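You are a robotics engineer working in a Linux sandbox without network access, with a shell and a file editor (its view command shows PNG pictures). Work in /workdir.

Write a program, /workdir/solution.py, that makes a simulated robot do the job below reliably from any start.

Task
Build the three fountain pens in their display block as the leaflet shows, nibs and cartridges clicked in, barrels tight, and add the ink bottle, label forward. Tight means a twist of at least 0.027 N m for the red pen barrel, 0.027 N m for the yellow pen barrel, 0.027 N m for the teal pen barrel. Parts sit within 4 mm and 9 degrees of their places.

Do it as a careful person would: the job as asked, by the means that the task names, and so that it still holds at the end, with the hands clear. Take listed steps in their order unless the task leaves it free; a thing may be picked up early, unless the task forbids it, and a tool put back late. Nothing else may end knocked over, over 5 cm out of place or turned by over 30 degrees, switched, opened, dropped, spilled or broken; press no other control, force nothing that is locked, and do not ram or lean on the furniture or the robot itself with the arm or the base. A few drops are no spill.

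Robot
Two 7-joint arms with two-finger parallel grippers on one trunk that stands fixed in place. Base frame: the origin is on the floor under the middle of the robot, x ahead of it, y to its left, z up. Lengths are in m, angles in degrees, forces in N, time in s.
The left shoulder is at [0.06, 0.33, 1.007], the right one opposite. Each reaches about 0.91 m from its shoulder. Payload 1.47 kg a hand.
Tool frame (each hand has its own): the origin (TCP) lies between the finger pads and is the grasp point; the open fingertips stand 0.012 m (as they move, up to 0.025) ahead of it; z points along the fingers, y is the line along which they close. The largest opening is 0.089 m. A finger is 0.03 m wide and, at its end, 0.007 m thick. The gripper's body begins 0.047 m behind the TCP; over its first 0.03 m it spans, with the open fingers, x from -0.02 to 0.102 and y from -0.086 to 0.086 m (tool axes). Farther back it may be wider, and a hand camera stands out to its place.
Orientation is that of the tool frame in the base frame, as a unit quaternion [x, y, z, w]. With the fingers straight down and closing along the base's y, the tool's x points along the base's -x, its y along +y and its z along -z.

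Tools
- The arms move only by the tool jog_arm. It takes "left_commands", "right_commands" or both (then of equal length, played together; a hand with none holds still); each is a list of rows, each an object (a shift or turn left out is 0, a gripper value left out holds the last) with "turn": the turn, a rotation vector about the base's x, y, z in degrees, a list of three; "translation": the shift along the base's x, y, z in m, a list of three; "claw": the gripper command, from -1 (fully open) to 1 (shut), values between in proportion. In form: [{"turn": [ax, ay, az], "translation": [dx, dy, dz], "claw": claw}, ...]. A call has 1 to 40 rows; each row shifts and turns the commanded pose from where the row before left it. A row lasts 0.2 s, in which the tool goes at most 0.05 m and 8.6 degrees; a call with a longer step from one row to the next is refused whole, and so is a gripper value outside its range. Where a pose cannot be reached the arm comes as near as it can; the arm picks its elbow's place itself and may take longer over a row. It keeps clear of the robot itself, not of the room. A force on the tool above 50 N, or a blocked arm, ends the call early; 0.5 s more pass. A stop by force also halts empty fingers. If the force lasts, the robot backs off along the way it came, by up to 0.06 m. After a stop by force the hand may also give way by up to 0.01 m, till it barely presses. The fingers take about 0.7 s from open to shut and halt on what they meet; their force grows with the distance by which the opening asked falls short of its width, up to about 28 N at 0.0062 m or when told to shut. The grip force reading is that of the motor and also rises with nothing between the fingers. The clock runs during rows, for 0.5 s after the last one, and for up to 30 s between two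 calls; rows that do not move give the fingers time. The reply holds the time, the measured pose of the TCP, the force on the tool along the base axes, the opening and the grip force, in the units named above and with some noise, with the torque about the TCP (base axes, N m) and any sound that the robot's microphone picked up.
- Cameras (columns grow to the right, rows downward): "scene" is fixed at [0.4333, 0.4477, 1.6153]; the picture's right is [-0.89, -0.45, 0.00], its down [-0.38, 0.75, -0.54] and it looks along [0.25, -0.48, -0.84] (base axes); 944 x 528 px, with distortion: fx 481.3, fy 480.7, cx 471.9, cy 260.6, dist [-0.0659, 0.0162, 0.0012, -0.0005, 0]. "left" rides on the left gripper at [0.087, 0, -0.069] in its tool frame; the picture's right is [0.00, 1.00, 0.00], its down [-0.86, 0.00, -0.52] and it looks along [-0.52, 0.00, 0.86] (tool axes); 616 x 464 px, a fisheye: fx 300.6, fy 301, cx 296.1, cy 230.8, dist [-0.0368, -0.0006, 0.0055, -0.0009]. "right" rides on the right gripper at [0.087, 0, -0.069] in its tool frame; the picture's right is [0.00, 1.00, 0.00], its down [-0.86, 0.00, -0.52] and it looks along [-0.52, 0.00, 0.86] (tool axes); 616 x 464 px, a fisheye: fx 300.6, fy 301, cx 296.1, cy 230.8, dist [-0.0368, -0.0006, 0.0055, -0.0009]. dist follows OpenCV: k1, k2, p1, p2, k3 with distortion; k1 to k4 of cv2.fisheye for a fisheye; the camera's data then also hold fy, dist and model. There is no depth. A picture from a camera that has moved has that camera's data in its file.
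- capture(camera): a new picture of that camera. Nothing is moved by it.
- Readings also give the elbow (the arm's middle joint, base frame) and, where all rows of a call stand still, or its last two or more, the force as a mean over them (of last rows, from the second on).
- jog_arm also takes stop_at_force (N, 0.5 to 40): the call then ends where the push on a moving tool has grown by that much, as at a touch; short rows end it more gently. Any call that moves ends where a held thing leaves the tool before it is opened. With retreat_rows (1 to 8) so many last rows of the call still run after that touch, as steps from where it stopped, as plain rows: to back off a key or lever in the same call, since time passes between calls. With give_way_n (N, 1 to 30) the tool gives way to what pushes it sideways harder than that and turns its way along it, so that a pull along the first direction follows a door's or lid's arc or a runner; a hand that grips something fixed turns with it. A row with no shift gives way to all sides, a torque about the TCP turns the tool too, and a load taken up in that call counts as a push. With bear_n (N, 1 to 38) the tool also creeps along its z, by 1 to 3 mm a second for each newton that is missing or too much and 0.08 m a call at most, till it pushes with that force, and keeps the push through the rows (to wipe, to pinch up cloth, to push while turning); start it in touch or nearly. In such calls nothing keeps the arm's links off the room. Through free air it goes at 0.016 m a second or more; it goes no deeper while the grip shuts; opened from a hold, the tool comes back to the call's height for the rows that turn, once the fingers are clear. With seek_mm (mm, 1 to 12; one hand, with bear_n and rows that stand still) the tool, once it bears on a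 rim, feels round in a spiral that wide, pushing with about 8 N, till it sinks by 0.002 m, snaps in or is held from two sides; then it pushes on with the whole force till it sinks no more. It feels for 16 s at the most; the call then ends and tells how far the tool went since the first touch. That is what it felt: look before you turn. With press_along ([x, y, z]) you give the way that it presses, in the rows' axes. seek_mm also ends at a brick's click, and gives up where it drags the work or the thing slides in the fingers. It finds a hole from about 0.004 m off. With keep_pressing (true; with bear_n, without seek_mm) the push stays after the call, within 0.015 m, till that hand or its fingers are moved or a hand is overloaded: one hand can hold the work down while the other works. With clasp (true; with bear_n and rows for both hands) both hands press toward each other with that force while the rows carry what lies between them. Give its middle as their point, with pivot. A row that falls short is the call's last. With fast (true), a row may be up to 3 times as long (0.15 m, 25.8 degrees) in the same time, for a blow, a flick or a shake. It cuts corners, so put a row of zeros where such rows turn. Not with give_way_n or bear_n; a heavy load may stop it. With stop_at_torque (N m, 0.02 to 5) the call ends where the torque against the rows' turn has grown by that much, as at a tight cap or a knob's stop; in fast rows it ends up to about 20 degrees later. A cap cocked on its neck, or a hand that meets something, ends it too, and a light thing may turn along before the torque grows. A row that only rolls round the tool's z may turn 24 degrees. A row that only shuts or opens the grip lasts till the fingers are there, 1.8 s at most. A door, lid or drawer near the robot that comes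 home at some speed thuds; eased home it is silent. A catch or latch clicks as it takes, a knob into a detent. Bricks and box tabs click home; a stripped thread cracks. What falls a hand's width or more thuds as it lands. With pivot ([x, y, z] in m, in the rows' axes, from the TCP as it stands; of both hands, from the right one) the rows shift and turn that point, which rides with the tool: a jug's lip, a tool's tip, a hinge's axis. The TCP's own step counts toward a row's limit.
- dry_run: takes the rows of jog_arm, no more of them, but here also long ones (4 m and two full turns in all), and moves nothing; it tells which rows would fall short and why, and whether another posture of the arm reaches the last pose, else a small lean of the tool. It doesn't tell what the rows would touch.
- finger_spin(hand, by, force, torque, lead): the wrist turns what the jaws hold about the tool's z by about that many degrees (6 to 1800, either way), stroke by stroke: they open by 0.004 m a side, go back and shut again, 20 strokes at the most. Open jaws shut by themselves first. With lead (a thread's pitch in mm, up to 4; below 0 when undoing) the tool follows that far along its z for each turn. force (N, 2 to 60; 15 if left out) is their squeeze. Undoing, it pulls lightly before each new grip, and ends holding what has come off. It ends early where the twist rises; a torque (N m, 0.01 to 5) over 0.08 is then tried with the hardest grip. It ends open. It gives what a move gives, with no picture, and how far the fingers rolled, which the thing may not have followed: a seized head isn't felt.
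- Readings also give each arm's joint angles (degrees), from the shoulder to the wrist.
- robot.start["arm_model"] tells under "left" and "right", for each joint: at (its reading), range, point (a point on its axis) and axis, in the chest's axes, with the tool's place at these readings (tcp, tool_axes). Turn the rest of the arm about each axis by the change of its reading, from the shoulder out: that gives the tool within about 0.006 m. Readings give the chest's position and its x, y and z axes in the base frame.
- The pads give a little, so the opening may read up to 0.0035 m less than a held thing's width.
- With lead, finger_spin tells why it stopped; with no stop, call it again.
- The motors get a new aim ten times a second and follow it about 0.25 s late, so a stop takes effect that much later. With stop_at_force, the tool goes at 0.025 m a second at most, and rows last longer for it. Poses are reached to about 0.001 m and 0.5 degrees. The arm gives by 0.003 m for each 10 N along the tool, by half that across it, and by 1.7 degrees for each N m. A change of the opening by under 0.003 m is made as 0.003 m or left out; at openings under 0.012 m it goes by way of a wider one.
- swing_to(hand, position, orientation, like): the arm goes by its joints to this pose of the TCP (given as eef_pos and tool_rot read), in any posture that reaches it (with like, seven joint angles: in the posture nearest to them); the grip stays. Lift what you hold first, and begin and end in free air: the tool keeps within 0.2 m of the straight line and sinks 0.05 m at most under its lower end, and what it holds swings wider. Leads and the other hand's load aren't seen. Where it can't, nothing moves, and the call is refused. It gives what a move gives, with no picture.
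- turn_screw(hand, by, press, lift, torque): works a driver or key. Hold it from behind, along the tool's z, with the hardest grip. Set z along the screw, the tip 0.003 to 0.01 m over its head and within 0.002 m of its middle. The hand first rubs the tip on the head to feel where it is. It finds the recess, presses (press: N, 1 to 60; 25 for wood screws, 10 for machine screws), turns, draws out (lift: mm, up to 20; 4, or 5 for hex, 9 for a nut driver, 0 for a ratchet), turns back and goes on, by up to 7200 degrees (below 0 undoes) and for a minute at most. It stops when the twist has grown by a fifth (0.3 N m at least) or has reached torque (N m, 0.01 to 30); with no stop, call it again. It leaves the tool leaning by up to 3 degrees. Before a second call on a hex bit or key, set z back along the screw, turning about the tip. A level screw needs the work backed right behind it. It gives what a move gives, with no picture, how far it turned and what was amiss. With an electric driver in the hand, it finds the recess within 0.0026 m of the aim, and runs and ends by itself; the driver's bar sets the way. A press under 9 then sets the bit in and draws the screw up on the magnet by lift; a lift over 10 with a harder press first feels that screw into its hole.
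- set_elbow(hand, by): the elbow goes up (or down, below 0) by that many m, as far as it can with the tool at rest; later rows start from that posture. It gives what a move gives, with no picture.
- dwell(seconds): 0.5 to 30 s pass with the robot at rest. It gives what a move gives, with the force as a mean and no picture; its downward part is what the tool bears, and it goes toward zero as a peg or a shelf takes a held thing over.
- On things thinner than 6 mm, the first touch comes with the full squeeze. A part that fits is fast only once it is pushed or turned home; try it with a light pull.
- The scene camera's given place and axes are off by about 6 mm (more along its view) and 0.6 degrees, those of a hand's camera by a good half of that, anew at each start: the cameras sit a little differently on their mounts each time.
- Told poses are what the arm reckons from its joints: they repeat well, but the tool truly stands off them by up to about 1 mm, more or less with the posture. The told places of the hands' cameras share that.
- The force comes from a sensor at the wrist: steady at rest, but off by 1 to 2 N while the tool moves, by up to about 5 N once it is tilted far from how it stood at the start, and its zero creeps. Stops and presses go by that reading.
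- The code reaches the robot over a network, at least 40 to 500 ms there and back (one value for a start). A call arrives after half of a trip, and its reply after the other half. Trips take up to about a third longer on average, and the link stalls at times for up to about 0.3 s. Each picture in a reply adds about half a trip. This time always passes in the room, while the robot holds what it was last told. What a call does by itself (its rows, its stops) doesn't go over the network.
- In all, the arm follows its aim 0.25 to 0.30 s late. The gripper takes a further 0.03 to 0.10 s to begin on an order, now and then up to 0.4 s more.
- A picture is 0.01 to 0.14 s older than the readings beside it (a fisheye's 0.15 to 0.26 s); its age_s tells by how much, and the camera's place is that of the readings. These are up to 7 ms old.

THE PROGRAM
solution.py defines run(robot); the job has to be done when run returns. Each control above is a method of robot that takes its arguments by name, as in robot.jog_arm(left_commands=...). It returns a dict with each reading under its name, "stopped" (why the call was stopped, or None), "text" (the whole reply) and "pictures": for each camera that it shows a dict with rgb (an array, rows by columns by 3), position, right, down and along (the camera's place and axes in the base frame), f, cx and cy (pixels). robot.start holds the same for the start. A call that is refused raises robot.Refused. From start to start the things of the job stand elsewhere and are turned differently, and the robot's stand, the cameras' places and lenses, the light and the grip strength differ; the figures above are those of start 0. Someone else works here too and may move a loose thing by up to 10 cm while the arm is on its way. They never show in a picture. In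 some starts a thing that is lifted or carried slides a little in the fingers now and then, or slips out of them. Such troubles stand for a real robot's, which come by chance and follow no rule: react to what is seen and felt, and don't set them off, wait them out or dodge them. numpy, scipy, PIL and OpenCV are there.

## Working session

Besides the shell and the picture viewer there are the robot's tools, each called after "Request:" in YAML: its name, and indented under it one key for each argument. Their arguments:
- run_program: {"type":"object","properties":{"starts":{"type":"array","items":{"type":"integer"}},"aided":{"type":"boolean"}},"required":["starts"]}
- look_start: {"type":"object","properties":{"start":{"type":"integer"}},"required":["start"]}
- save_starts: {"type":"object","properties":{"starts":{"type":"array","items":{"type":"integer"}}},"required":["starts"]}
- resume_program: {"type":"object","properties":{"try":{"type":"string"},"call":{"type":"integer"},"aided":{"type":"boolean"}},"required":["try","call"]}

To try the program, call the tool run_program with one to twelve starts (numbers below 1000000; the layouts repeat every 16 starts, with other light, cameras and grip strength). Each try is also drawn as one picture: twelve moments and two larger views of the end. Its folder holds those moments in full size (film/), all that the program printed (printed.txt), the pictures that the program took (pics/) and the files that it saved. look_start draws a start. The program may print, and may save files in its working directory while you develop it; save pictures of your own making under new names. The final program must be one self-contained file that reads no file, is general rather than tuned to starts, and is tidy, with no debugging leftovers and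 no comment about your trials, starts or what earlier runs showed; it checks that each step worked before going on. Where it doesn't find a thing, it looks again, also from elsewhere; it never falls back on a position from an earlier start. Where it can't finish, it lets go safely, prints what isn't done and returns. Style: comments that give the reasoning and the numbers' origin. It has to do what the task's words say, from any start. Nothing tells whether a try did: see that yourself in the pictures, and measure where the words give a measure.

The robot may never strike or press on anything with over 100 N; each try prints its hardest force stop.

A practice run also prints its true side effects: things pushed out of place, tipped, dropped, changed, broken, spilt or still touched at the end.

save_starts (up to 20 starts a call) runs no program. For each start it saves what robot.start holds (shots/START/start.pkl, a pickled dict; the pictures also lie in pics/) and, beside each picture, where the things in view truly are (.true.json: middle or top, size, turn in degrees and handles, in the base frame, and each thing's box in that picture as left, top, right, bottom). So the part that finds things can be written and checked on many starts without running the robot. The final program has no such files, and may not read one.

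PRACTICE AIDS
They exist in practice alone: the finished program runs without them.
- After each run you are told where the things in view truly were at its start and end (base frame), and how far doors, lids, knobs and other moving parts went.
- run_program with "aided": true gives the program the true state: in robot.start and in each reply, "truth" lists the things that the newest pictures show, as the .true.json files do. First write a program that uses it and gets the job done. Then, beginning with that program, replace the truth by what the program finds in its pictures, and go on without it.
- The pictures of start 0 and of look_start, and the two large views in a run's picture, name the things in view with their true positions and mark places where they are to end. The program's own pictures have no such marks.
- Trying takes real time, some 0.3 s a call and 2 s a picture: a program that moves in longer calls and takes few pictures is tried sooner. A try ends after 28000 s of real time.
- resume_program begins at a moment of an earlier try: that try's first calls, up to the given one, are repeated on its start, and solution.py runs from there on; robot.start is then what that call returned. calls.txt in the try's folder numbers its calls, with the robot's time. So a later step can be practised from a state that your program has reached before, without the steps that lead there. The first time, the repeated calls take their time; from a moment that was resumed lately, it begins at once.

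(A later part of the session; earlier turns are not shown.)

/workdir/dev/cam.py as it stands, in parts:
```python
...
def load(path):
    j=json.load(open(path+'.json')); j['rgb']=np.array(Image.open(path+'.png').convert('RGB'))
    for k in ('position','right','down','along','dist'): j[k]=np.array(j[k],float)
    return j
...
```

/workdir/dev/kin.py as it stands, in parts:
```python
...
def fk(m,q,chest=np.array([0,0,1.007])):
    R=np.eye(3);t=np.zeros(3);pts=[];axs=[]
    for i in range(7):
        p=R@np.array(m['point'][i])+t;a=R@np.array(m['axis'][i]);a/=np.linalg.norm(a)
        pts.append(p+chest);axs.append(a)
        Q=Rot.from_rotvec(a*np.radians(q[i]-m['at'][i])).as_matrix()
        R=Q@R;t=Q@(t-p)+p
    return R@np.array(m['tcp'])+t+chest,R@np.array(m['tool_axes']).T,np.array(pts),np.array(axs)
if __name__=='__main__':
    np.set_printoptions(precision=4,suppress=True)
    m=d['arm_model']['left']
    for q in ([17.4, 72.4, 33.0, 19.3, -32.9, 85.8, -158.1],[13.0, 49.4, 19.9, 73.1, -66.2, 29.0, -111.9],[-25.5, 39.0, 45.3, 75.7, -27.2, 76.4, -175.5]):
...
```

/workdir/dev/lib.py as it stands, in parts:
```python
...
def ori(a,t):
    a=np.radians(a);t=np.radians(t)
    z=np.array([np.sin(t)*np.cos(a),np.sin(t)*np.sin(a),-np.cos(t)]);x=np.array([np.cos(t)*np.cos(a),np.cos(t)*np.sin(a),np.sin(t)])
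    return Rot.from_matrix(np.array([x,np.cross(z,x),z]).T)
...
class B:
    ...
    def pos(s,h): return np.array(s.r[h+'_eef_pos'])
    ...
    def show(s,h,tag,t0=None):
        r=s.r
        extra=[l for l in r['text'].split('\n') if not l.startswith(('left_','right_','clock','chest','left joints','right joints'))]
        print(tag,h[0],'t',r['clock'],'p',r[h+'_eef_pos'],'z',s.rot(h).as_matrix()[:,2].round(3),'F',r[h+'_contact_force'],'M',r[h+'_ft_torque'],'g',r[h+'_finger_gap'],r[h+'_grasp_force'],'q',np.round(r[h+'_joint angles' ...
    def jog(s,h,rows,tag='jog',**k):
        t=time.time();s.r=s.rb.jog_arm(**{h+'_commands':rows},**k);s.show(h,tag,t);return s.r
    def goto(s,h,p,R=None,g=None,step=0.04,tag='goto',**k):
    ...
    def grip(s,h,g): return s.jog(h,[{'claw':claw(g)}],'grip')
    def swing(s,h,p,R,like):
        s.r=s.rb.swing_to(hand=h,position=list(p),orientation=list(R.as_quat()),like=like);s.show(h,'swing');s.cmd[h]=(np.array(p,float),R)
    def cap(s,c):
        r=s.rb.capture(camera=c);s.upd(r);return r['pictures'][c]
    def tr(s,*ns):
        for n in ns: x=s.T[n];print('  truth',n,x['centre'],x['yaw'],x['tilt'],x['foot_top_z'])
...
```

Request:
resume_program:
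  try: "010_start12"
  call: 125
  aided: true

```text
start 12: the program ran to its end; ended at 279 s after 29 calls; force stops 0; side effects: none; picture: runs/011_start12/film.png
truly, at the start (base frame, m): pen display block middle [0.699, -0.007, 0.756], turned -64.0 degrees; red pen cap middle [0.765, 0.283, 0.775], turned -89.0 degrees; yellow pen cap middle [0.765, 0.223, 0.775], turned -89.0 degrees; teal pen cap middle [0.764, 0.343, 0.775], turned -89.0 degrees; square ink bottle middle [0.574, -0.195, 0.77], turned -64.0 degrees; red nib unit middle [0.704, 0.223, 0.785], turned -89.0 degrees; red ink cartridge middle [0.664, -0.343, 0.769], turned -103.0 degrees; red pen barrel middle [0.736, -0.299, 0.785], turned -103.0 degrees; yellow nib unit middle [0.702, 0.343, 0.785], turned -89.0 degrees; yellow ink cartridge middle [0.677, -0.285, 0.769], turned -103.0 degrees; yellow pen barrel middle [0.722, -0.357, 0.785], turned -103.0 degrees; teal nib unit middle [0.703, 0.283, 0.785], turned -89.0 degrees; teal ink cartridge middle [0.691, -0.227, 0.769], turned -103.0 degrees; teal pen barrel middle [0.749, -0.24, 0.785], turned -103.0 degrees; pen parts rack middle [0.706, -0.292, 0.75], turned -103.0 degrees; pen parts rack middle [0.736, 0.283, 0.765], turned -89.0 degrees
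truly, at the end (base frame, m): pen display block middle [0.699, -0.007, 0.756], turned -64.0 degrees; red pen cap middle [0.659, 0.073, 0.781], turned -70.0 degrees; yellow pen cap middle [0.765, 0.223, 0.775], turned -89.0 degrees; teal pen cap middle [0.764, 0.343, 0.775], turned -89.0 degrees; square ink bottle middle [0.574, -0.195, 0.77], turned -64.0 degrees; red nib unit middle [0.66, 0.074, 0.808], turned -96.0 degrees; red pen barrel middle [0.659, 0.074, 0.858], turned -73.0 degrees; yellow ink cartridge middle [0.677, -0.285, 0.769], turned -103.0 degrees; yellow pen barrel middle [0.722, -0.357, 0.785], turned -103.0 degrees; teal ink cartridge middle [0.691, -0.227, 0.769], turned -103.0 degrees; teal pen barrel middle [0.749, -0.24, 0.785], turned -103.0 degrees; pen parts rack middle [0.736, 0.283, 0.765], turned -89.0 degrees; pen parts rack middle [0.706, -0.292, 0.75], turned -103.0 degrees; leaflet middle [0.983, -0.003, 0.873], turned -82.0 degrees
 [0.659, 0.074, 0.808] -92.0 0 [0.786, 0.829]
spin l t 194.3 p [0.6582, 0.075, 0.8977] z [-0.001  0.002 -1.   ] F [-0.2, -0.4, 0.3] M [0.06, -0.03, 0.01] g 0.0249 0.1 q [   2   44   33   71  -24   72 -105] ['fingers rolled: 120.0', 'strokes: 2'] real 16.9
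  truth red pen barrel [0.658, 0.074, 0.861] 174.0 1 [0.821, 0.901]
  truth red nib unit [0.659, 0.074, 0.808] -96.0 1 [0.786, 0.829]
spin l t 208.6 p [0.6593, 0.0745, 0.8979] z [-0.004  0.011 -1.   ] F [0.1, -0.1, 0.4] M [0.0, 0.0, 0.01] g 0.0249 0.1 q [   4   44   31   70  -23   72 -106] ['fingers rolled: 120.0', 'strokes: 2'] real 15.5
  truth red pen barrel [0.659, 0.074, 0.86] 54.0 0 [0.82, 0.9]
  truth red nib unit [0.659, 0.074, 0.808] -96.0 0 [0.786, 0.829]
spin l t 223.1 p [0.659, 0.0745, 0.8974] z [ 0.003  0.01  -1.   ] F [-0.1, -0.4, 0.2] M [0.05, -0.02, 0.01] g 0.0249 0.1 q [   4   43   30   71  -22   71 -106] ['fingers rolled: 120.0', 'strokes: 2'] real 27.5
  truth red pen barrel [0.659, 0.074, 0.86] -65.0 0 [0.82, 0.9]
  truth red nib unit [0.659, 0.074, 0.808] -91.0 0 [0.786, 0.829]
spin l t 237.4 p [0.6587, 0.0739, 0.8968] z [ 0.005  0.008 -1.   ] F [-0.1, -0.4, 0.2] M [0.05, -0.02, 0.0] g 0.0249 0.1 q [   5   43   28   71  -21   70 -106] ['fingers rolled: 120.0', 'strokes: 2'] real 18.5
  truth red pen barrel [0.659, 0.074, 0.859] 175.0 0 [0.819, 0.899]
  truth red nib unit [0.659, 0.074, 0.808] -92.0 0 [0.786, 0.829]
spin l t 251.9 p [0.6586, 0.0744, 0.8964] z [ 0.012  0.002 -1.   ] F [-0.1, -0.3, 0.0] M [0.03, -0.02, 0.01] g 0.0249 0.1 q [   5   42   28   72  -20   69 -107] ['fingers rolled: 120.0', 'strokes: 2'] real 19.7
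  truth red pen barrel [0.659, 0.074, 0.859] 55.0 0 [0.819, 0.899]
  truth red nib unit [0.659, 0.074, 0.808] -92.0 0 [0.786, 0.829]
spin l t 267.0 p [0.6586, 0.0742, 0.896] z [ 0.013  0.005 -1.   ] F [0.1, -0.3, 0.4] M [0.04, 0.01, 0.0] g 0.0249 0.1 q [   6   42   27   72  -20   69 -107] ['fingers rolled: 120.0', 'strokes: 2'] real 20.7
  truth red pen barrel [0.659, 0.073, 0.858] -62.0 1 [0.818, 0.898]
  truth red nib unit [0.66, 0.074, 0.808] -96.0 1 [0.786, 0.829]
spin l t 278.4 p [0.6582, 0.0734, 0.8962] z [ 0.014  0.003 -1.   ] F [-0.1, -0.4, 0.4] M [0.04, -0.02, 0.01] g 0.0249 0.1 q [   4   43   29   73  -21   69 -119] ['fingers rolled: 8.0', 'strokes: 2', 'stopped: the twist at the wrist rose to the torque asked for'] real 20.1
  truth red pen barrel [0.659, 0.074, 0.858] -73.0 0 [0.818, 0.898]
  truth red nib unit [0.66, 0.074, 0.808] -96.0 0 [0.786, 0.829]
```

```bash
cd /workdir; R=$(ls -d runs/* | tail -1); sed 's/ z \[[^]]*\]//' $R/printed.txt | cut -c1-420 | head -30
```

```text
grip r t 132.5 p [0.6595, 0.074, 0.9] F [-0.1, 0.4, 0.0] M [-0.08, -0.02, -0.04] g 0.0397 0.1 q [30 34  5 96 -7 15  5]  real 1.9
goto [0.659 0.074 0.96 ] r t 134.4 p [0.6591, 0.0737, 0.9587] F [0.3, 0.1, -0.1] M [-0.05, 0.02, 0.0] g 0.0397 0.0 q [29 29  6 93 -6 23  4]  real 2.0
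  truth red pen barrel [0.658, 0.074, 0.863] -69.0 0 [0.823, 0.903]
  truth red nib unit [0.658, 0.074, 0.808] -92.0 0 [0.786, 0.829]
goto [0.6  0.2  0.96] l t 137.4 p [0.6005, 0.1994, 0.9596] F [-0.1, -0.2, -0.1] M [0.03, -0.03, -0.01] g 0.0397 0.0 q [-43   8  57 120  -6  36  -3]  real 1.9
goto [ 0.649 -0.056  0.88 ] r t 139.9 p [0.6493, -0.0553, 0.8797] F [-0.6, -0.4, 0.3] M [-0.09, -0.03, -0.09] g 0.0887 0.1 q [-52 104  83 106 -20  25 -86]  real 1.7
goto [0.659 0.074 0.95 ] l t 141.4 p [0.6595, 0.0737, 0.9492] F [-0.4, -0.2, -0.6] M [0.03, -0.05, 0.01] g 0.0397 0.1 q [ -1  45  42  64 -29  81  16]  real 1.8
goto [0.659 0.074 0.9  ] l t 142.6 p [0.66, 0.0742, 0.9007] F [-0.4, -0.3, 0.1] M [0.02, -0.06, 0.01] g 0.0397 0.1 q [ -2  47  41  70 -30  74  18]  real 0.9
  truth red pen barrel [0.658, 0.074, 0.863] -69.0 0 [0.823, 0.903]
  truth red nib unit [0.658, 0.074, 0.808] -92.0 0 [0.786, 0.829]
spin l t 150.9 p [0.6597, 0.0735, 0.8991] F [0.0, 0.0, 0.0] M [-0.01, 0.01, 0.01] g 0.0249 0.1 q [  -3   48   44   70  -32   74 -101] ['fingers rolled: 120.0', 'strokes: 2'] real 18.9
  truth red pen barrel [0.66, 0.074, 0.862] 171.0 0 [0.822, 0.902]
  truth red nib unit [0.66, 0.074, 0.808] -96.0 0 [0.786, 0.829]
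spin l t 165.2 p [0.6593, 0.0756, 0.8987] F [-0.1, -0.3, -0.1] M [0.03, -0.01, 0.01] g 0.0249 0.0 q [   0   46   38   70  -27   73 -104] ['fingers rolled: 120.0', 'strokes: 2'] real 17.4
  truth red pen barrel [0.66, 0.074, 0.862] 53.0 0 [0.822, 0.902]
  truth red nib unit [0.66, 0.074, 0.808] -96.0 0 [0.786, 0.829]
spin l t 180.1 p [0.6589, 0.0761, 0.8979] F [-0.1, -0.4, 0.2] M [0.04, -0.01, 0.01] g 0.0249 0.0 q [   1   45   35   70  -25   72 -104] ['fingers rolled: 120.0', 'strokes: 2'] real 24.3
  truth red pen barrel [0.659, 0.074, 0.861] -67.0 0 [0.821, 0.901]
  truth red nib unit [0.659, 0.074, 0.808] -92.0 0 [0.786, 0.829]
spin l t 194.3 p [0.6582, 0.075, 0.8977] F [-0.2, -0.4, 0.3] M [0.06, -0.03, 0.01] g 0.0249 0.1 q [   2   44   33   71  -24   72 -105] ['fingers rolled: 120.0', 'strokes: 2'] real 16.9
  truth red pen barrel [0.658, 0.074, 0.861] 174.0 1 [0.821, 0.901]
  truth red nib unit [0.659, 0.074, 0.808] -96.0 1 [0.786, 0.829]
spin l t 208.6 p [0.6593, 0.0745, 0.8979] F [0.1, -0.1, 0.4] M [0.0, 0.0, 0.01] g 0.0249 0.1 q [   4   44   31   70  -23   72 -106] ['fingers rolled: 120.0', 'strokes: 2'] real 15.5
  truth red pen barrel [0.659, 0.074, 0.86] 54.0 0 [0.82, 0.9]
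  truth red nib unit [0.659, 0.074, 0.808] -96.0 0 [0.786, 0.829]
spin l t 223.1 p [0.659, 0.0745, 0.8974] F [-0.1, -0.4, 0.2] M [0.05, -0.02, 0.01] g 0.0249 0.1 q [   4   43   30   71  -22   71 -106] ['fingers rolled: 120.0', 'strokes: 2'] real 27.5
  truth red pen barrel [0.659, 0.074, 0.86] -65.0 0 [0.82, 0.9]
  truth red nib unit [0.659, 0.074, 0.808] -91.0 0 [0.786, 0.829]
spin l t 237.4 p [0.6587, 0.0739, 0.8968] F [-0.1, -0.4, 0.2] M [0.05, -0.02, 0.0] g 0.0249 0.1 q [   5   43   28   71  -21   70 -106] ['fingers rolled: 120.0', 'strokes: 2'] real 18.5
  truth red pen barrel [0.659, 0.074, 0.859] 175.0 0 [0.819, 0.899]
```

```bash
cd /workdir; cat > /tmp/e.py <<'EOF'
def run(robot):
    b=B(robot)
    b.cap('scene')
    for g in (0.0150,0.0143,0.0135,0.0125,0.011,0.0):
        b.grip('left',g)
        b.jog('left',[{'turn':[0,0,-4]}]*5)
        b.r=robot.dwell(seconds=1);b.show('left','dwell')
        b.cap('right');b.tr('red pen barrel','red pen cap','pen display block')
        b.grip('left',0.025)
        b.jog('left',[{'turn':[0,0,10]}]*2)
EOF
cat dev/lib.py /tmp/e.py > solution.py; tail -1 runs/011*/calls.txt
```

```text
154 278.5 s capture
```

Request:
resume_program:
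  try: "011_start12"
  call: 154
  aided: true

```text
start 12: the program ran to its end; ended at 320 s after 37 calls; force stops 0; side effects: none; picture: runs/012_start12/film.png
truly, at the start (base frame, m): pen display block middle [0.699, -0.007, 0.756], turned -64.0 degrees; red pen cap middle [0.765, 0.283, 0.775], turned -89.0 degrees; yellow pen cap middle [0.765, 0.223, 0.775], turned -89.0 degrees; teal pen cap middle [0.764, 0.343, 0.775], turned -89.0 degrees; square ink bottle middle [0.574, -0.195, 0.77], turned -64.0 degrees; red nib unit middle [0.704, 0.223, 0.785], turned -89.0 degrees; red ink cartridge middle [0.664, -0.343, 0.769], turned -103.0 degrees; red pen barrel middle [0.736, -0.299, 0.785], turned -103.0 degrees; yellow nib unit middle [0.702, 0.343, 0.785], turned -89.0 degrees; yellow ink cartridge middle [0.677, -0.285, 0.769], turned -103.0 degrees; yellow pen barrel middle [0.722, -0.357, 0.785], turned -103.0 degrees; teal nib unit middle [0.703, 0.283, 0.785], turned -89.0 degrees; teal ink cartridge middle [0.691, -0.227, 0.769], turned -103.0 degrees; teal pen barrel middle [0.749, -0.24, 0.785], turned -103.0 degrees; pen parts rack middle [0.706, -0.292, 0.75], turned -103.0 degrees; pen parts rack middle [0.736, 0.283, 0.765], turned -89.0 degrees
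truly, at the end (base frame, m): pen display block middle [0.699, -0.007, 0.756], turned -64.0 degrees; red pen cap middle [0.658, 0.073, 0.781], turned -70.0 degrees; yellow pen cap middle [0.765, 0.223, 0.775], turned -89.0 degrees; teal pen cap middle [0.764, 0.343, 0.775], turned -89.0 degrees; square ink bottle middle [0.574, -0.195, 0.77], turned -64.0 degrees; red nib unit middle [0.659, 0.074, 0.808], turned -96.0 degrees; red pen barrel middle [0.659, 0.074, 0.858], turned -73.0 degrees; yellow ink cartridge middle [0.677, -0.285, 0.769], turned -103.0 degrees; yellow pen barrel middle [0.722, -0.357, 0.785], turned -103.0 degrees; teal ink cartridge middle [0.691, -0.227, 0.769], turned -103.0 degrees; teal pen barrel middle [0.749, -0.24, 0.785], turned -103.0 degrees; pen parts rack middle [0.736, 0.283, 0.765], turned -89.0 degrees; pen parts rack middle [0.706, -0.292, 0.75], turned -103.0 degrees; leaflet middle [0.983, -0.003, 0.873], turned -82.0 degrees
th pen display block [0.699, -0.007, 0.756] -64.0 0 [0.74, 0.772]
grip l t 305.0 p [0.6585, 0.0735, 0.8967] z [ 0.016 -0.003 -1.   ] F [-0.3, -0.4, 0.1] M [0.05, -0.04, 0.01] g 0.0252 0.0 q [   2   43   32   73  -23   70 -138]  real 1.7
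jog l t 306.1 p [0.6585, 0.0736, 0.8966] z [ 0.016  0.002 -1.   ] F [0.0, -0.2, 0.3] M [0.02, 0.0, 0.01] g 0.0252 0.0 q [   4   42   29   73  -21   69 -119]  real 1.2
grip l t 307.2 p [0.6585, 0.0735, 0.8966] z [ 0.016  0.002 -1.   ] F [-0.1, -0.3, 0.0] M [0.02, -0.02, 0.01] g 0.0157 17.7 q [   4   42   29   73  -21   69 -119]  real 1.6
jog l t 308.9 p [0.6585, 0.0733, 0.8967] z [ 0.016 -0.003 -1.   ] F [-0.5, 0.2, 0.6] M [-0.02, -0.02, 0.08] g 0.0159 18.0 q [   2   43   32   73  -23   69 -138]  real 3.4
dwell l t 310.5 p [0.6586, 0.0734, 0.8966] z [ 0.016 -0.003 -1.   ] F [-0.3, 0.0, 0.2] M [-0.02, -0.01, 0.08] g 0.0159 18.4 q [   2   43   32   73  -23   69 -138]  
  truth red pen barrel [0.66, 0.073, 0.858] -77.0 0 [0.818, 0.898]
  truth red pen cap [0.659, 0.073, 0.781] -74.0 0 [0.75, 0.812]
  truth pen display block [0.699, -0.007, 0.756] -64.0 0 [0.74, 0.772]
grip l t 311.7 p [0.6586, 0.0733, 0.8966] z [ 0.016 -0.003 -1.   ] F [-0.2, 0.0, 0.2] M [0.0, -0.02, 0.01] g 0.0249 0.0 q [   2   43   32   73  -23   69 -138]  real 1.0
jog l t 312.7 p [0.6586, 0.0733, 0.8966] z [ 0.016  0.002 -1.   ] F [0.0, 0.0, 0.1] M [-0.01, 0.0, 0.0] g 0.0249 0.1 q [   5   42   29   73  -21   69 -119]  real 0.6
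grip l t 313.8 p [0.6586, 0.0733, 0.8965] z [ 0.016  0.002 -1.   ] F [-0.1, 0.0, 0.0] M [-0.01, -0.01, 0.0] g 0.0157 28.1 q [   5   42   29   73  -21   69 -119]  real 1.0
jog l t 315.4 p [0.6585, 0.0733, 0.8966] z [ 0.01  -0.003 -1.   ] F [0.3, -0.6, 0.2] M [-0.06, -0.05, 0.11] g 0.0159 28.0 q [   2   43   32   72  -23   70 -138]  real 2.8
dwell l t 317.1 p [0.6584, 0.0733, 0.8966] z [ 0.01  -0.003 -1.   ] F [0.2, -0.6, 0.2] M [-0.01, -0.02, 0.08] g 0.0159 27.8 q [   2   43   32   72  -23   70 -138]  
  truth red pen barrel [0.659, 0.073, 0.858] -78.0 0 [0.818, 0.898]
  truth red pen cap [0.658, 0.073, 0.781] -75.0 0 [0.75, 0.812]
  truth pen display block [0.699, -0.007, 0.756] -64.0 0 [0.74, 0.772]
grip l t 318.3 p [0.6583, 0.0733, 0.8966] z [ 0.01  -0.003 -1.   ] F [-0.1, -0.1, 0.2] M [0.01, -0.01, 0.01] g 0.0249 0.2 q [   2   43   32   72  -23   70 -138]  real 1.8
jog l t 319.6 p [0.6582, 0.0733, 0.8965] z [ 0.015  0.008 -1.   ] F [-0.3, -0.1, 0.0] M [0.01, -0.04, 0.01] g 0.0249 0.3 q [   5   42   28   72  -21   70 -119]  real 1.4
```

```bash
cd /workdir; R=$(ls -d runs/* | tail -1); sed 's/ z \[[^]]*\]//; s/ q \[[^]]*\]//' $R/printed.txt | cut -c1-220 | head -26
```

```text
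grip l t 279.8 p [0.6581, 0.0733, 0.8961] F [0.0, -0.2, 0.3] M [0.03, -0.01, 0.01] g 0.0157 2.0  real 1.2
jog l t 281.4 p [0.6581, 0.0734, 0.8962] F [-0.2, -0.1, 0.6] M [0.02, -0.01, 0.01] g 0.0157 2.3  real 3.6
dwell l t 283.1 p [0.6582, 0.0734, 0.8962] F [-0.2, 0.0, 0.3] M [0.01, -0.02, 0.01] g 0.0157 2.4  
  truth red pen barrel [0.66, 0.073, 0.858] -74.0 0 [0.818, 0.898]
  truth red pen cap [0.659, 0.073, 0.781] -71.0 0 [0.75, 0.812]
  truth pen display block [0.699, -0.007, 0.756] -64.0 0 [0.74, 0.772]
grip l t 284.2 p [0.6581, 0.0734, 0.8961] F [-0.1, -0.1, 0.3] M [0.01, -0.02, 0.0] g 0.0244 0.1  real 1.2
jog l t 285.3 p [0.6582, 0.0737, 0.8963] F [0.0, -0.2, 0.1] M [0.02, 0.0, 0.01] g 0.0244 0.0  real 0.7
grip l t 287.1 p [0.6582, 0.0736, 0.8963] F [0.0, -0.3, 0.1] M [0.03, 0.0, 0.01] g 0.0157 5.6  real 2.0
jog l t 288.8 p [0.6583, 0.0737, 0.8964] F [-0.1, 0.0, 0.8] M [0.03, 0.01, 0.02] g 0.0159 6.1  real 2.5
dwell l t 290.4 p [0.6583, 0.0736, 0.8964] F [-0.2, 0.1, 0.3] M [0.0, -0.01, 0.02] g 0.0159 5.8  
  truth red pen barrel [0.66, 0.074, 0.858] -75.0 0 [0.818, 0.898]
  truth red pen cap [0.659, 0.073, 0.781] -72.0 0 [0.75, 0.812]
  truth pen display block [0.699, -0.007, 0.756] -64.0 0 [0.74, 0.772]
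grip l t 291.6 p [0.6583, 0.0736, 0.8964] F [-0.1, -0.2, 0.5] M [0.02, -0.01, 0.0] g 0.0252 0.0  real 1.7
jog l t 292.8 p [0.6581, 0.0734, 0.8965] F [-0.2, -0.2, 0.2] M [0.03, -0.03, 0.01] g 0.0252 0.0  real 0.9
grip l t 294.0 p [0.6584, 0.0737, 0.8966] F [-0.3, -0.2, 1.9] M [0.05, -0.01, 0.0] g 0.0157 8.1  real 1.5
jog l t 295.6 p [0.6581, 0.0737, 0.8964] F [-0.2, 0.1, 0.9] M [-0.02, 0.0, 0.03] g 0.0159 7.4  real 4.2
dwell l t 297.2 p [0.6582, 0.0737, 0.8964] F [-0.2, 0.2, 0.3] M [-0.01, -0.01, 0.04] g 0.0159 7.3  
  truth red pen barrel [0.66, 0.074, 0.858] -76.0 0 [0.818, 0.898]
  truth red pen cap [0.659, 0.073, 0.781] -73.0 0 [0.75, 0.812]
  truth pen display block [0.699, -0.007, 0.756] -64.0 0 [0.74, 0.772]
grip l t 298.5 p [0.6582, 0.0737, 0.8964] F [-0.1, 0.0, 0.3] M [0.0, -0.01, 0.01] g 0.0252 0.0  real 1.5
jog l t 299.5 p [0.6583, 0.0737, 0.8966] F [0.1, 0.0, 0.2] M [-0.02, 0.02, 0.0] g 0.0252 0.1  real 1.1
grip l t 300.6 p [0.6582, 0.0735, 0.8966] F [-0.1, -0.2, 0.1] M [0.03, -0.01, 0.01] g 0.0157 11.4  real 1.6
jog l t 302.2 p [0.6584, 0.0735, 0.8967] F [-0.4, -0.3, 0.3] M [0.04, -0.03, 0.04] g 0.0159 11.0  real 3.5
```

```bash
cd /workdir; cat > /tmp/e.py <<'EOF'
def run(robot):
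    b=B(robot)
    b.swing('right',[0.6,-0.25,0.95],ori(10,45),[10,10,0,90,0,45,0])
    P=np.array([0.76,0.0,0.88]);R=ori(25,45)
    b.goto('right',P,R,0.03)
    def j(rows,**k):
        b.r=robot.jog_arm(right_commands=rows,**k)
        return np.round((b.pos('right')-P)*1000,1)
    for ax in (0,1,2):
        d=np.zeros(3);d[ax]=0.00025
        print('axis',ax)
        c=np.zeros(3)
        for s in [1]*8+[-1]*8:
            c+=s*d
            print(round(c[ax]*1000,2),j([{'translation':list(s*d)}]),b.r['right_joint angles'])
    print('from above')
    c=np.zeros(3)
    for k in range(8):
        d=np.array([0.00025,0,0]);c+=d
        print(np.round(c*1000,2),j([{'translation':list(d+[0,0,0.005])},{},{'translation':[0,0,-0.0025]},{'translation':[0,0,-0.0025]}]),b.r['right_joint angles'])
    for k in range(8):
        d=np.array([0,0.00025,0]);c+=d
        print(np.round(c*1000,2),j([{'translation':list(d+[0,0,0.005])},{},{'translation':[0,0,-0.0025]},{'translation':[0,0,-0.0025]}]),b.r['right_joint angles'])
    print('down')
    for k in range(8):
        d=np.array([0,0,-0.002]);c+=d
        print(np.round(c*1000,2),j([{'translation':list(d)}]),b.r['right_joint angles'])
EOF
cat dev/lib.py /tmp/e.py > solution.py
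```

```text
(no output)
```

Request:
run_program:
  starts: [1]
  aided: true

```text
start 1: the program crashed; ended at 0 s after 1 calls; force stops 0; side effects: none; picture: runs/013_start1/film.png
truly, at the start (base frame, m): pen display block middle [0.791, -0.009, 0.756], turned -78.0 degrees; red pen cap middle [0.643, 0.234, 0.775], turned -103.0 degrees; yellow pen cap middle [0.63, 0.176, 0.775], turned -103.0 degrees; teal pen cap middle [0.657, 0.292, 0.775], turned -103.0 degrees; square ink bottle middle [0.607, -0.105, 0.77], turned -72.0 degrees; red nib unit middle [0.57, 0.19, 0.785], turned -103.0 degrees; red ink cartridge middle [0.671, -0.316, 0.769], turned -85.0 degrees; red pen barrel middle [0.725, -0.251, 0.785], turned -85.0 degrees; yellow nib unit middle [0.597, 0.306, 0.785], turned -103.0 degrees; yellow ink cartridge middle [0.666, -0.256, 0.769], turned -85.0 degrees; yellow pen barrel middle [0.731, -0.311, 0.785], turned -85.0 degrees; teal nib unit middle [0.583, 0.248, 0.785], turned -103.0 degrees; teal ink cartridge middle [0.661, -0.196, 0.769], turned -85.0 degrees; teal pen barrel middle [0.72, -0.191, 0.785], turned -85.0 degrees; pen parts rack middle [0.696, -0.254, 0.75], turned -85.0 degrees
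truly, at the end (base frame, m): pen display block middle [0.791, -0.009, 0.756], turned -78.0 degrees; red pen cap middle [0.643, 0.234, 0.775], turned -103.0 degrees; yellow pen cap middle [0.63, 0.176, 0.775], turned -103.0 degrees; teal pen cap middle [0.657, 0.292, 0.775], turned -103.0 degrees; square ink bottle middle [0.607, -0.105, 0.77], turned -72.0 degrees; red nib unit middle [0.57, 0.19, 0.785], turned -103.0 degrees; red ink cartridge middle [0.671, -0.316, 0.769], turned -85.0 degrees; red pen barrel middle [0.725, -0.251, 0.785], turned -85.0 degrees; yellow nib unit middle [0.597, 0.306, 0.785], turned -103.0 degrees; yellow ink cartridge middle [0.666, -0.256, 0.769], turned -85.0 degrees; yellow pen barrel middle [0.731, -0.311, 0.785], turned -85.0 degrees; teal nib unit middle [0.583, 0.248, 0.785], turned -103.0 degrees; teal ink cartridge middle [0.661, -0.196, 0.769], turned -85.0 degrees; teal pen barrel middle [0.72, -0.191, 0.785], turned -85.0 degrees; pen parts rack middle [0.696, -0.254, 0.75], turned -85.0 degrees
Traceback (most recent call last):
  File "solution.py", line 47, in run
    b.swing('right',[0.6,-0.25,0.95],ori(10,45),[10,10,0,90,0,45,0])
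    ~~~~~~~^^^^^^^^^^^^^^^^^^^^^^^^^^^^^^^^^^^^^^^^^^^^^^^^^^^^^^^^^
  File "solution.py", line 38, in swing
    s.r=s.rb.swing_to(hand=h,position=list(p),orientation=list(R.as_quat()),like=like);s.show(h,'swing');s.cmd[h]=(np.array(p,float),R)
        ~~~~~~~~~~~~~^^^^^^^^^^^^^^^^^^^^^^^^^^^^^^^^^^^^^^^^^^^^^^^^^^^^^^^^^^^^^^^^^
Refused: it found no way there; nothing moved
```

```bash
cd /workdir; R=$(ls -d runs/* | tail -1); head -40 $R/printed.txt | cut -c1-120
```

```text
Traceback (most recent call last):
  File "solution.py", line 47, in run
    b.swing('right',[0.6,-0.25,0.95],ori(10,45),[10,10,0,90,0,45,0])
    ~~~~~~~^^^^^^^^^^^^^^^^^^^^^^^^^^^^^^^^^^^^^^^^^^^^^^^^^^^^^^^^^
  File "solution.py", line 38, in swing
    s.r=s.rb.swing_to(hand=h,position=list(p),orientation=list(R.as_quat()),like=like);s.show(h,'swing');s.cmd[h]=(np.ar
        ~~~~~~~~~~~~~^^^^^^^^^^^^^^^^^^^^^^^^^^^^^^^^^^^^^^^^^^^^^^^^^^^^^^^^^^^^^^^^^
Refused: it found no way there; nothing moved
```

```bash
cd /workdir; python3 -c "
import pickle
for s in range(16):
    d=pickle.load(open(f'shots/{s}/start.pkl','rb'))
    print(s,d['left_tool_rot'],d['left_joint angles'],d['left_elbow'],'|',d['right_joint angles'],d['right_elbow'])
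"
```

```text
0 [0.001, 1.0, 0.0, 0.0] [41.0, -8.4, -12.0, 112.0, -1.8, 76.2, -150.4] [0.073, 0.333, 1.304] | [65.6, -35.3, -46.4, 128.5, -25.3, 78.7, -149.7] [0.0369, -0.4728, 1.2672]
1 [0.0, 1.0, 0.0, 0.0] [-33.5, 7.7, -3.1, 101.7, 0.5, 70.6, 143.2] [0.1351, 0.383, 1.2899] | [108.7, -35.0, -86.6, 104.7, -35.6, 80.0, -150.0] [0.1619, -0.4701, 1.2489]
2 [-0.001, 1.0, 0.0, 0.0] [-33.7, 7.7, -3.1, 101.3, 0.5, 71.0, 143.2] [0.134, 0.383, 1.2901] | [75.1, -40.5, -43.7, 126.7, -26.8, 85.4, -138.6] [0.053, -0.4949, 1.2539]
3 [0.0, 1.0, 0.0, 0.0] [-33.5, 7.8, -3.2, 101.9, 0.5, 70.4, 143.2] [0.1349, 0.383, 1.2898] | [-46.3, -14.9, -2.7, 111.6, -0.7, 83.3, 131.2] [0.041, -0.314, 1.3041]
4 [0.0, 1.0, 0.0, 0.002] [-25.6, 7.5, -13.6, 97.8, 1.9, 74.8, 140.4] [0.1351, 0.3791, 1.2908] | [79.3, -35.9, -43.7, 116.5, -23.9, 91.0, -138.9] [0.0689, -0.4751, 1.267]
5 [0.0, 1.0, 0.0, 0.001] [73.5, -13.5, -41.8, 114.6, -9.3, 75.6, -145.2] [0.0849, 0.3688, 1.301] | [77.8, -37.6, -42.6, 117.7, -24.5, 91.6, -139.0] [0.063, -0.482, 1.2629]
6 [0.0, 1.0, 0.0, 0.0] [5.4, 10.1, -44.1, 100.2, 7.4, 72.6, 139.5] [0.152, 0.3579, 1.2888] | [-59.6, 37.8, 84.7, 97.5, -38.2, 80.8, -149.1] [0.198, -0.4619, 1.2349]
7 [0.0, 1.0, 0.0, 0.0] [10.5, 11.2, -47.7, 102.0, 8.8, 70.6, 140.4] [0.1571, 0.351, 1.2881] | [76.3, -39.3, -42.3, 120.4, -25.3, 90.7, -139.0] [0.057, -0.4902, 1.2581]
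8 [0.0, 1.0, 0.0, 0.0] [-14.7, 8.2, -21.8, 101.5, 3.2, 70.8, 142.7] [0.1422, 0.372, 1.29] | [75.4, -41.1, -41.7, 121.7, -26.0, 91.1, -139.0] [0.0529, -0.4971, 1.2541]
9 [0.0, 1.0, 0.0, 0.0] [-24.6, 7.5, -13.7, 95.2, 1.8, 77.6, 141.4] [0.1349, 0.3781, 1.2909] | [-98.0, -28.3, 84.1, 108.3, 28.9, 76.6, 158.0] [0.1302, -0.2051, 1.268]
10 [0.0, 1.0, 0.0, 0.0] [-24.1, 7.5, -13.3, 98.5, 1.8, 74.2, 142.2] [0.1371, 0.377, 1.291] | [79.7, -32.7, -45.7, 119.3, -22.8, 85.2, -139.1] [0.0739, -0.4619, 1.273]
11 [0.001, 1.0, 0.0, 0.0] [-47.8, -15.6, 10.5, 116.5, 2.9, 78.8, 141.7] [0.0481, 0.3021, 1.303] | [72.7, -45.3, -41.1, 126.8, -27.8, 90.2, -139.0] [0.0389, -0.5131, 1.241]
12 [0.0, 1.0, 0.001, -0.001] [28.1, -2.8, 3.6, 109.7, 0.1, 73.2, -148.4] [0.0919, 0.3091, 1.3019] | [-58.0, 38.6, 85.6, 97.7, -39.0, 81.3, -146.6] [0.2031, -0.4601, 1.2329]
13 [0.001, 1.0, 0.0, 0.0] [28.4, -2.0, 3.4, 114.0, 0.1, 68.0, -148.3] [0.0959, 0.3069, 1.302] | [74.2, -43.7, -40.0, 121.0, -26.5, 94.5, -139.2] [0.0451, -0.506, 1.247]
14 [0.0, 1.0, 0.0, 0.0] [-47.5, -15.5, 9.1, 117.0, 2.5, 78.3, 140.7] [0.0472, 0.3041, 1.303] | [102.0, -33.0, -86.0, 108.8, -34.0, 76.4, -154.2] [0.1439, -0.472, 1.255]
15 [0.0, 1.0, 0.0, 0.0] [71.5, -12.8, -45.4, 114.7, -9.4, 74.6, -150.6] [0.086, 0.37, 1.3012] | [90.2, -44.4, -52.7, 116.0, -33.9, 93.9, -135.5] [0.102, -0.5121, 1.238]
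```

```bash
cd /workdir; cat > /tmp/t.py <<'EOF'
import sys; sys.path.insert(0,'dev')
from kin import *
from lib import ori
from scipy.optimize import least_squares
def ik(m,p,R,like,w=1e-3):
    def f(q):
        P,M,_,_=fk(m,q); return np.r_[(P-p)*100,Rot.from_matrix(M@R.as_matrix().T).as_rotvec()*10,w*(q-like)]
    return least_squares(f,np.array(like,float)).x
def path(m,q0,q1):
    P=np.array([fk(m,q0+(q1-q0)*t)[0] for t in np.linspace(0,1,30)])
    d=P[-1]-P[0];L=np.linalg.norm(d)+1e-9;s=np.clip((P-P[0])@d/L**2,0,1)
    return np.linalg.norm(P-P[0]-s[:,None]*d,axis=1).max().round(3),(min(P[0,2],P[-1,2])-P[:,2].min()).round(3)
if __name__=='__main__':
  for h,sg in (('left',1),('right',-1)):
    m=d['arm_model'][h]
    for p,R in (([0.6,sg*0.25,0.95],ori(-sg*10,45)),([0.56,sg*0.28,1.02],ori(-sg*5,20))):
        q=ik(m,np.array(p),R,[10,10,0,90,0,45,0]);print(h,q.round(1))
        print([path(m,np.array(pickle.load(open(f'shots/{s}/start.pkl','rb'))[h+'_joint angles']),q) for s in range(16)].__repr__().replace('np.float64',''))
EOF
cp /tmp/t.py dev/ik.py; python3 /tmp/t.py
```

```text
left [-59.9   2.1  60.  140.1 -44.7  -8.   36.1]
[((0.024), (0.0)), ((0.084), (0.0)), ((0.085), (0.0)), ((0.084), (0.0)), ((0.093), (0.0)), ((0.038), (0.0)), ((0.088), (0.0)), ((0.083), (0.007)), ((0.083), (0.0)), ((0.095), (0.0)), ((0.089), (0.0)), ((0.116), (0.0)), ((0.026), (0.0)), ((0.022), (0.0)), ((0.117), (0.0)), ((0.039), (0.0))]
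left [  7.7  -9.3  -1.8 125.   -0.9  44.3   1.4]
[((0.015), (0.0)), ((0.037), (0.0)), ((0.037), (0.0)), ((0.037), (0.0)), ((0.041), (0.0)), ((0.015), (0.0)), ((0.036), (0.01)), ((0.034), (0.008)), ((0.035), (0.0)), ((0.04), (0.0)), ((0.038), (0.0)), ((0.038), (0.0)), ((0.016), (0.0)), ((0.015), (0.0)), ((0.04), (0.0)), ((0.011), (0.0))]
right [-59.8   2.1  60.  140.2 -44.5  -8.   36. ]
[((0.079), (0.002)), ((0.164), (0.0)), ((0.084), (0.001)), ((0.14), (0.0)), ((0.082), (0.0)), ((0.083), (0.0)), ((0.029), (0.007)), ((0.084), (0.0)), ((0.086), (0.0)), ((0.099), (0.0)), ((0.076), (0.0)), ((0.09), (0.001)), ((0.027), (0.008)), ((0.089), (0.0)), ((0.154), (0.0)), ((0.113), (0.0))]
right [  7.7  -9.3  -1.8 125.   -0.9  44.3   1.4]
[((0.032), (0.0)), ((0.093), (0.0)), ((0.037), (0.0)), ((0.062), (0.0)), ((0.034), (0.0)), ((0.036), (0.0)), ((0.093), (0.08)), ((0.037), (0.0)), ((0.039), (0.0)), ((0.075), (0.0)), ((0.03), (0.0)), ((0.042), (0.0)), ((0.093), (0.082)), ((0.044), (0.0)), ((0.078), (0.0)), ((0.051), (0.0))]
```

```bash
cd /workdir; sed -i "s/b.swing('right',\[0.6,-0.25,0.95\],ori(10,45),\[10,10,0,90,0,45,0\])/b.swing('right',[0.56,-0.28,1.02],ori(5,20),[5,-9,0,125,0,44,0])/" /tmp/e.py; cat dev/lib.py /tmp/e.py > solution.py
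```

```text
(no output)
```

Request:
run_program:
  starts: [1]
  aided: true

```text
start 1: the program ran to its end; ended at 78 s after 74 calls; force stops 0; side effects: none; picture: runs/014_start1/film.png
truly, at the start (base frame, m): pen display block middle [0.791, -0.009, 0.756], turned -78.0 degrees; red pen cap middle [0.643, 0.234, 0.775], turned -103.0 degrees; yellow pen cap middle [0.63, 0.176, 0.775], turned -103.0 degrees; teal pen cap middle [0.657, 0.292, 0.775], turned -103.0 degrees; square ink bottle middle [0.607, -0.105, 0.77], turned -72.0 degrees; red nib unit middle [0.57, 0.19, 0.785], turned -103.0 degrees; red ink cartridge middle [0.671, -0.316, 0.769], turned -85.0 degrees; red pen barrel middle [0.725, -0.251, 0.785], turned -85.0 degrees; yellow nib unit middle [0.597, 0.306, 0.785], turned -103.0 degrees; yellow ink cartridge middle [0.666, -0.256, 0.769], turned -85.0 degrees; yellow pen barrel middle [0.731, -0.311, 0.785], turned -85.0 degrees; teal nib unit middle [0.583, 0.248, 0.785], turned -103.0 degrees; teal ink cartridge middle [0.661, -0.196, 0.769], turned -85.0 degrees; teal pen barrel middle [0.72, -0.191, 0.785], turned -85.0 degrees; pen parts rack middle [0.696, -0.254, 0.75], turned -85.0 degrees
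truly, at the end (base frame, m): pen display block middle [0.791, -0.009, 0.756], turned -78.0 degrees; red pen cap middle [0.643, 0.234, 0.775], turned -103.0 degrees; yellow pen cap middle [0.63, 0.176, 0.775], turned -103.0 degrees; teal pen cap middle [0.657, 0.292, 0.775], turned -103.0 degrees; square ink bottle middle [0.607, -0.105, 0.77], turned -72.0 degrees; red nib unit middle [0.57, 0.19, 0.785], turned -103.0 degrees; red ink cartridge middle [0.671, -0.316, 0.769], turned -85.0 degrees; red pen barrel middle [0.725, -0.251, 0.785], turned -85.0 degrees; yellow nib unit middle [0.597, 0.306, 0.785], turned -103.0 degrees; yellow pen barrel middle [0.731, -0.311, 0.785], turned -85.0 degrees; teal nib unit middle [0.583, 0.248, 0.785], turned -103.0 degrees; teal ink cartridge middle [0.661, -0.196, 0.769], turned -85.0 degrees; teal pen barrel middle [0.72, -0.191, 0.785], turned -85.0 degrees; leaflet middle [0.997, 0.103, 0.873], turned -84.0 degrees; pen parts rack middle [0.696, -0.254, 0.75], turned -85.0 degrees; pen parts rack middle [0.615, 0.241, 0.765], turned -103.0 degrees
 8.8]
1.25 [-0.1 -0.1  0.8] [22.4, 44.6, 2.3, 88.4, -10.7, 2.3, 8.8]
1.5 [-0.1 -0.1  0.8] [22.4, 44.6, 2.3, 88.4, -10.7, 2.2, 8.8]
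1.75 [-0.1 -0.1  0.8] [22.4, 44.6, 2.3, 88.4, -10.7, 2.3, 8.8]
2.0 [ 0. -0.  2.] [22.4, 44.4, 2.3, 88.4, -10.7, 2.4, 8.7]
1.75 [ 0.  -0.1  1.8] [22.4, 44.5, 2.3, 88.4, -10.7, 2.4, 8.7]
1.5 [0.1 0.1 0.6] [22.4, 44.6, 2.3, 88.3, -10.7, 2.2, 8.8]
1.25 [0.  0.1 0.8] [22.4, 44.6, 2.3, 88.4, -10.7, 2.2, 8.8]
1.0 [0.  0.1 0.7] [22.4, 44.6, 2.3, 88.4, -10.7, 2.2, 8.8]
0.75 [0.  0.1 0.7] [22.4, 44.6, 2.3, 88.4, -10.7, 2.2, 8.8]
0.5 [0.1 0.1 0.7] [22.4, 44.6, 2.3, 88.4, -10.7, 2.2, 8.8]
0.25 [ 0.  -0.  -0.4] [22.4, 44.7, 2.3, 88.3, -10.7, 2.1, 8.8]
0.0 [ 0.  -0.  -0.3] [22.4, 44.7, 2.3, 88.3, -10.7, 2.1, 8.8]
from above
[0.25 0.   0.  ] [ 0.  -0.  -0.2] [22.4, 44.7, 2.3, 88.4, -10.7, 2.2, 8.8]
[0.5 0.  0. ] [ 0.1 -0.1 -0.1] [22.4, 44.7, 2.3, 88.4, -10.7, 2.1, 8.7]
[0.75 0.   0.  ] [ 0.4 -0.  -0.8] [22.4, 44.8, 2.3, 88.2, -10.7, 2.2, 8.7]
[1. 0. 0.] [ 0.5  0.2 -0.3] [22.4, 44.8, 2.3, 88.2, -10.6, 2.2, 8.7]
[1.25 0.   0.  ] [ 0.6  0.1 -0.4] [22.4, 44.8, 2.3, 88.1, -10.6, 2.2, 8.7]
[1.5 0.  0. ] [ 0.7  0.1 -0.2] [22.4, 44.8, 2.3, 88.1, -10.6, 2.3, 8.6]
[1.75 0.   0.  ] [ 1.   0.2 -0.1] [22.4, 44.9, 2.3, 88.0, -10.6, 2.3, 8.6]
[2. 0. 0.] [1.3 0.2 0. ] [22.4, 44.9, 2.4, 88.0, -10.6, 2.4, 8.6]
[2.   0.25 0.  ] [ 1.4  0.4 -0.6] [22.4, 45.0, 2.3, 87.9, -10.6, 2.3, 8.6]
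[2.  0.5 0. ] [ 1.4  0.4 -0.2] [22.4, 44.9, 2.3, 87.9, -10.5, 2.4, 8.6]
[2.   0.75 0.  ] [1.4 0.7 0. ] [22.5, 44.9, 2.3, 87.9, -10.5, 2.4, 8.6]
[2. 1. 0.] [1.6 0.8 0.2] [22.5, 44.9, 2.3, 87.8, -10.5, 2.4, 8.6]
[2.   1.25 0.  ] [ 1.5  0.9 -0.5] [22.5, 45.0, 2.3, 87.8, -10.5, 2.4, 8.6]
[2.  1.5 0. ] [1.5 1.  0.3] [22.5, 44.9, 2.3, 87.8, -10.5, 2.4, 8.6]
[2.   1.75 0.  ] [2.4 1.2 0.3] [22.5, 45.1, 2.3, 87.6, -10.4, 2.6, 8.5]
[2. 2. 0.] [ 1.7  2.1 -0.5] [22.7, 45.1, 2.1, 87.6, -10.4, 2.5, 8.7]
down
[ 2.  2. -2.] [ 1.7  2.1 -1.5] [22.7, 45.2, 2.1, 87.6, -10.4, 2.3, 8.7]
[ 2.  2. -4.] [ 1.6  2.2 -3.7] [22.8, 45.5, 2.0, 87.6, -10.4, 2.1, 8.7]
[ 2.  2. -6.] [ 1.8  2.3 -5.6] [22.8, 45.7, 2.0, 87.5, -10.4, 1.9, 8.7]
[ 2.  2. -8.] [ 1.7  2.2 -7.8] [22.9, 45.9, 1.9, 87.5, -10.4, 1.7, 8.8]
[  2.   2. -10.] [ 1.8  2.3 -9.8] [22.9, 46.1, 1.8, 87.5, -10.4, 1.5, 8.8]
[  2.   2. -12.] [  1.8   1.8 -11.6] [22.9, 46.4, 1.8, 87.5, -10.4, 1.3, 8.8]
[  2.   2. -14.] [  1.5   2.  -14.3] [23.0, 46.6, 1.7, 87.5, -10.4, 1.1, 8.8]
[  2.   2. -16.] [  1.8   2.3 -16.2] [23.1, 46.8, 1.6, 87.4, -10.4, 0.9, 8.9]
```

```bash
cd /workdir; R=$(ls -d runs/* | tail -1); head -40 $R/printed.txt | cut -c1-150
```

```text
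swing r t 3.8 p [0.5597, -0.2792, 1.0199] z [ 0.34   0.029 -0.94 ] F [0.2, 0.0, 0.2] M [0.0, 0.04, 0.0] g 0.0888 0.1 q [  6  -9   0 125  -1  44   1]  
goto [0.76 0.   0.88] r t 7.2 p [0.7606, -0.0006, 0.8803] z [ 0.64   0.298 -0.708] F [0.1, -0.1, 0.3] M [-0.03, 0.06, 0.0] g 0.0297 0.0 q [ 22  45   2
axis 0
0.25 [0.3 0.2 0.2] [22.4, 44.7, 2.3, 88.3, -10.7, 2.2, 8.8]
0.5 [0.2 0.2 0.3] [22.4, 44.7, 2.3, 88.3, -10.7, 2.2, 8.8]
0.75 [0.2 0.2 0.2] [22.4, 44.7, 2.3, 88.3, -10.7, 2.2, 8.8]
1.0 [0.3 0.2 0.2] [22.4, 44.7, 2.3, 88.3, -10.7, 2.2, 8.8]
1.25 [ 1.1  0.5 -0.2] [22.4, 44.9, 2.3, 88.0, -10.7, 2.4, 8.8]
1.5 [1.1 0.5 0.1] [22.4, 44.8, 2.3, 88.0, -10.7, 2.3, 8.8]
1.75 [ 1.6 -0.1  0.2] [22.2, 44.9, 2.5, 88.0, -10.7, 2.4, 8.6]
2.0 [ 1.6 -0.2  0.2] [22.2, 44.9, 2.5, 88.0, -10.7, 2.4, 8.6]
1.75 [ 1.6 -0.2  0.2] [22.2, 44.9, 2.5, 88.0, -10.7, 2.4, 8.6]
1.5 [ 1.6 -0.2  0.2] [22.2, 44.9, 2.5, 88.0, -10.7, 2.4, 8.6]
1.25 [ 1.6 -0.2  0.2] [22.2, 44.9, 2.5, 88.0, -10.7, 2.4, 8.6]
1.0 [1.1 0.5 0.2] [22.4, 44.8, 2.3, 88.0, -10.7, 2.3, 8.8]
0.75 [1.  0.6 0.3] [22.4, 44.8, 2.3, 88.0, -10.7, 2.3, 8.8]
0.5 [ 0.3 -0.2  0.2] [22.4, 44.6, 2.3, 88.3, -10.7, 2.2, 8.8]
0.25 [ 0.3 -0.1  0. ] [22.4, 44.7, 2.3, 88.3, -10.7, 2.2, 8.8]
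0.0 [ 0.3 -0.2  0. ] [22.4, 44.7, 2.3, 88.3, -10.7, 2.2, 8.8]
axis 1
0.25 [ 0.3 -0.1  0. ] [22.4, 44.7, 2.3, 88.3, -10.7, 2.2, 8.8]
0.5 [ 0.3 -0.2  0. ] [22.4, 44.7, 2.3, 88.3, -10.7, 2.2, 8.8]
0.75 [ 0.3 -0.2  0. ] [22.4, 44.7, 2.3, 88.3, -10.7, 2.2, 8.8]
1.0 [-0.4  0.7  0.2] [22.6, 44.6, 2.2, 88.3, -10.7, 2.2, 8.9]
1.25 [-0.4  0.7  0.2] [22.6, 44.6, 2.2, 88.3, -10.7, 2.2, 8.9]
1.5 [-0.4  0.7  0.2] [22.6, 44.6, 2.2, 88.3, -10.7, 2.2, 8.9]
1.75 [-0.4  0.7  0.2] [22.6, 44.6, 2.2, 88.3, -10.7, 2.2, 8.9]
2.0 [-0.1  2.2  0. ] [22.8, 44.8, 2.1, 88.0, -10.7, 2.3, 9.0]
1.75 [ 0.4  1.4 -0.2] [22.6, 44.8, 2.2, 88.0, -10.7, 2.3, 8.9]
1.5 [ 0.4  1.4 -0.1] [22.6, 44.8, 2.2, 88.0, -10.7, 2.3, 8.9]
1.25 [ 0.4  1.4 -0.1] [22.6, 44.8, 2.2, 88.0, -10.7, 2.3, 8.9]
1.0 [ 0.4  1.4 -0.1] [22.6, 44.8, 2.2, 88.0, -10.7, 2.3, 8.9]
0.75 [-0.4  1.1  0.1] [22.6, 44.6, 2.1, 88.4, -10.7, 2.1, 8.9]
0.5 [ 0.   0.1 -0.1] [22.4, 44.7, 2.3, 88.3, -10.7, 2.1, 8.8]
0.25 [ 0.   0.1 -0.2] [22.5, 44.7, 2.3, 88.3, -10.7, 2.1, 8.8]
0.0 [ 0.   0.1 -0.1] [22.5, 44.7, 2.3, 88.3, -10.7, 2.1, 8.8]
axis 2
0.25 [ 0.   0.1 -0.1] [22.5, 44.7, 2.3, 88.3, -10.7, 2.1, 8.8]
0.5 [ 0.   0.1 -0.1] [22.5, 44.7, 2.3, 88.3, -10.7, 2.1, 8.8]
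0.75 [-0.1  0.   0.9] [22.4, 44.6, 2.3, 88.4, -10.7, 2.3, 8.8]
```

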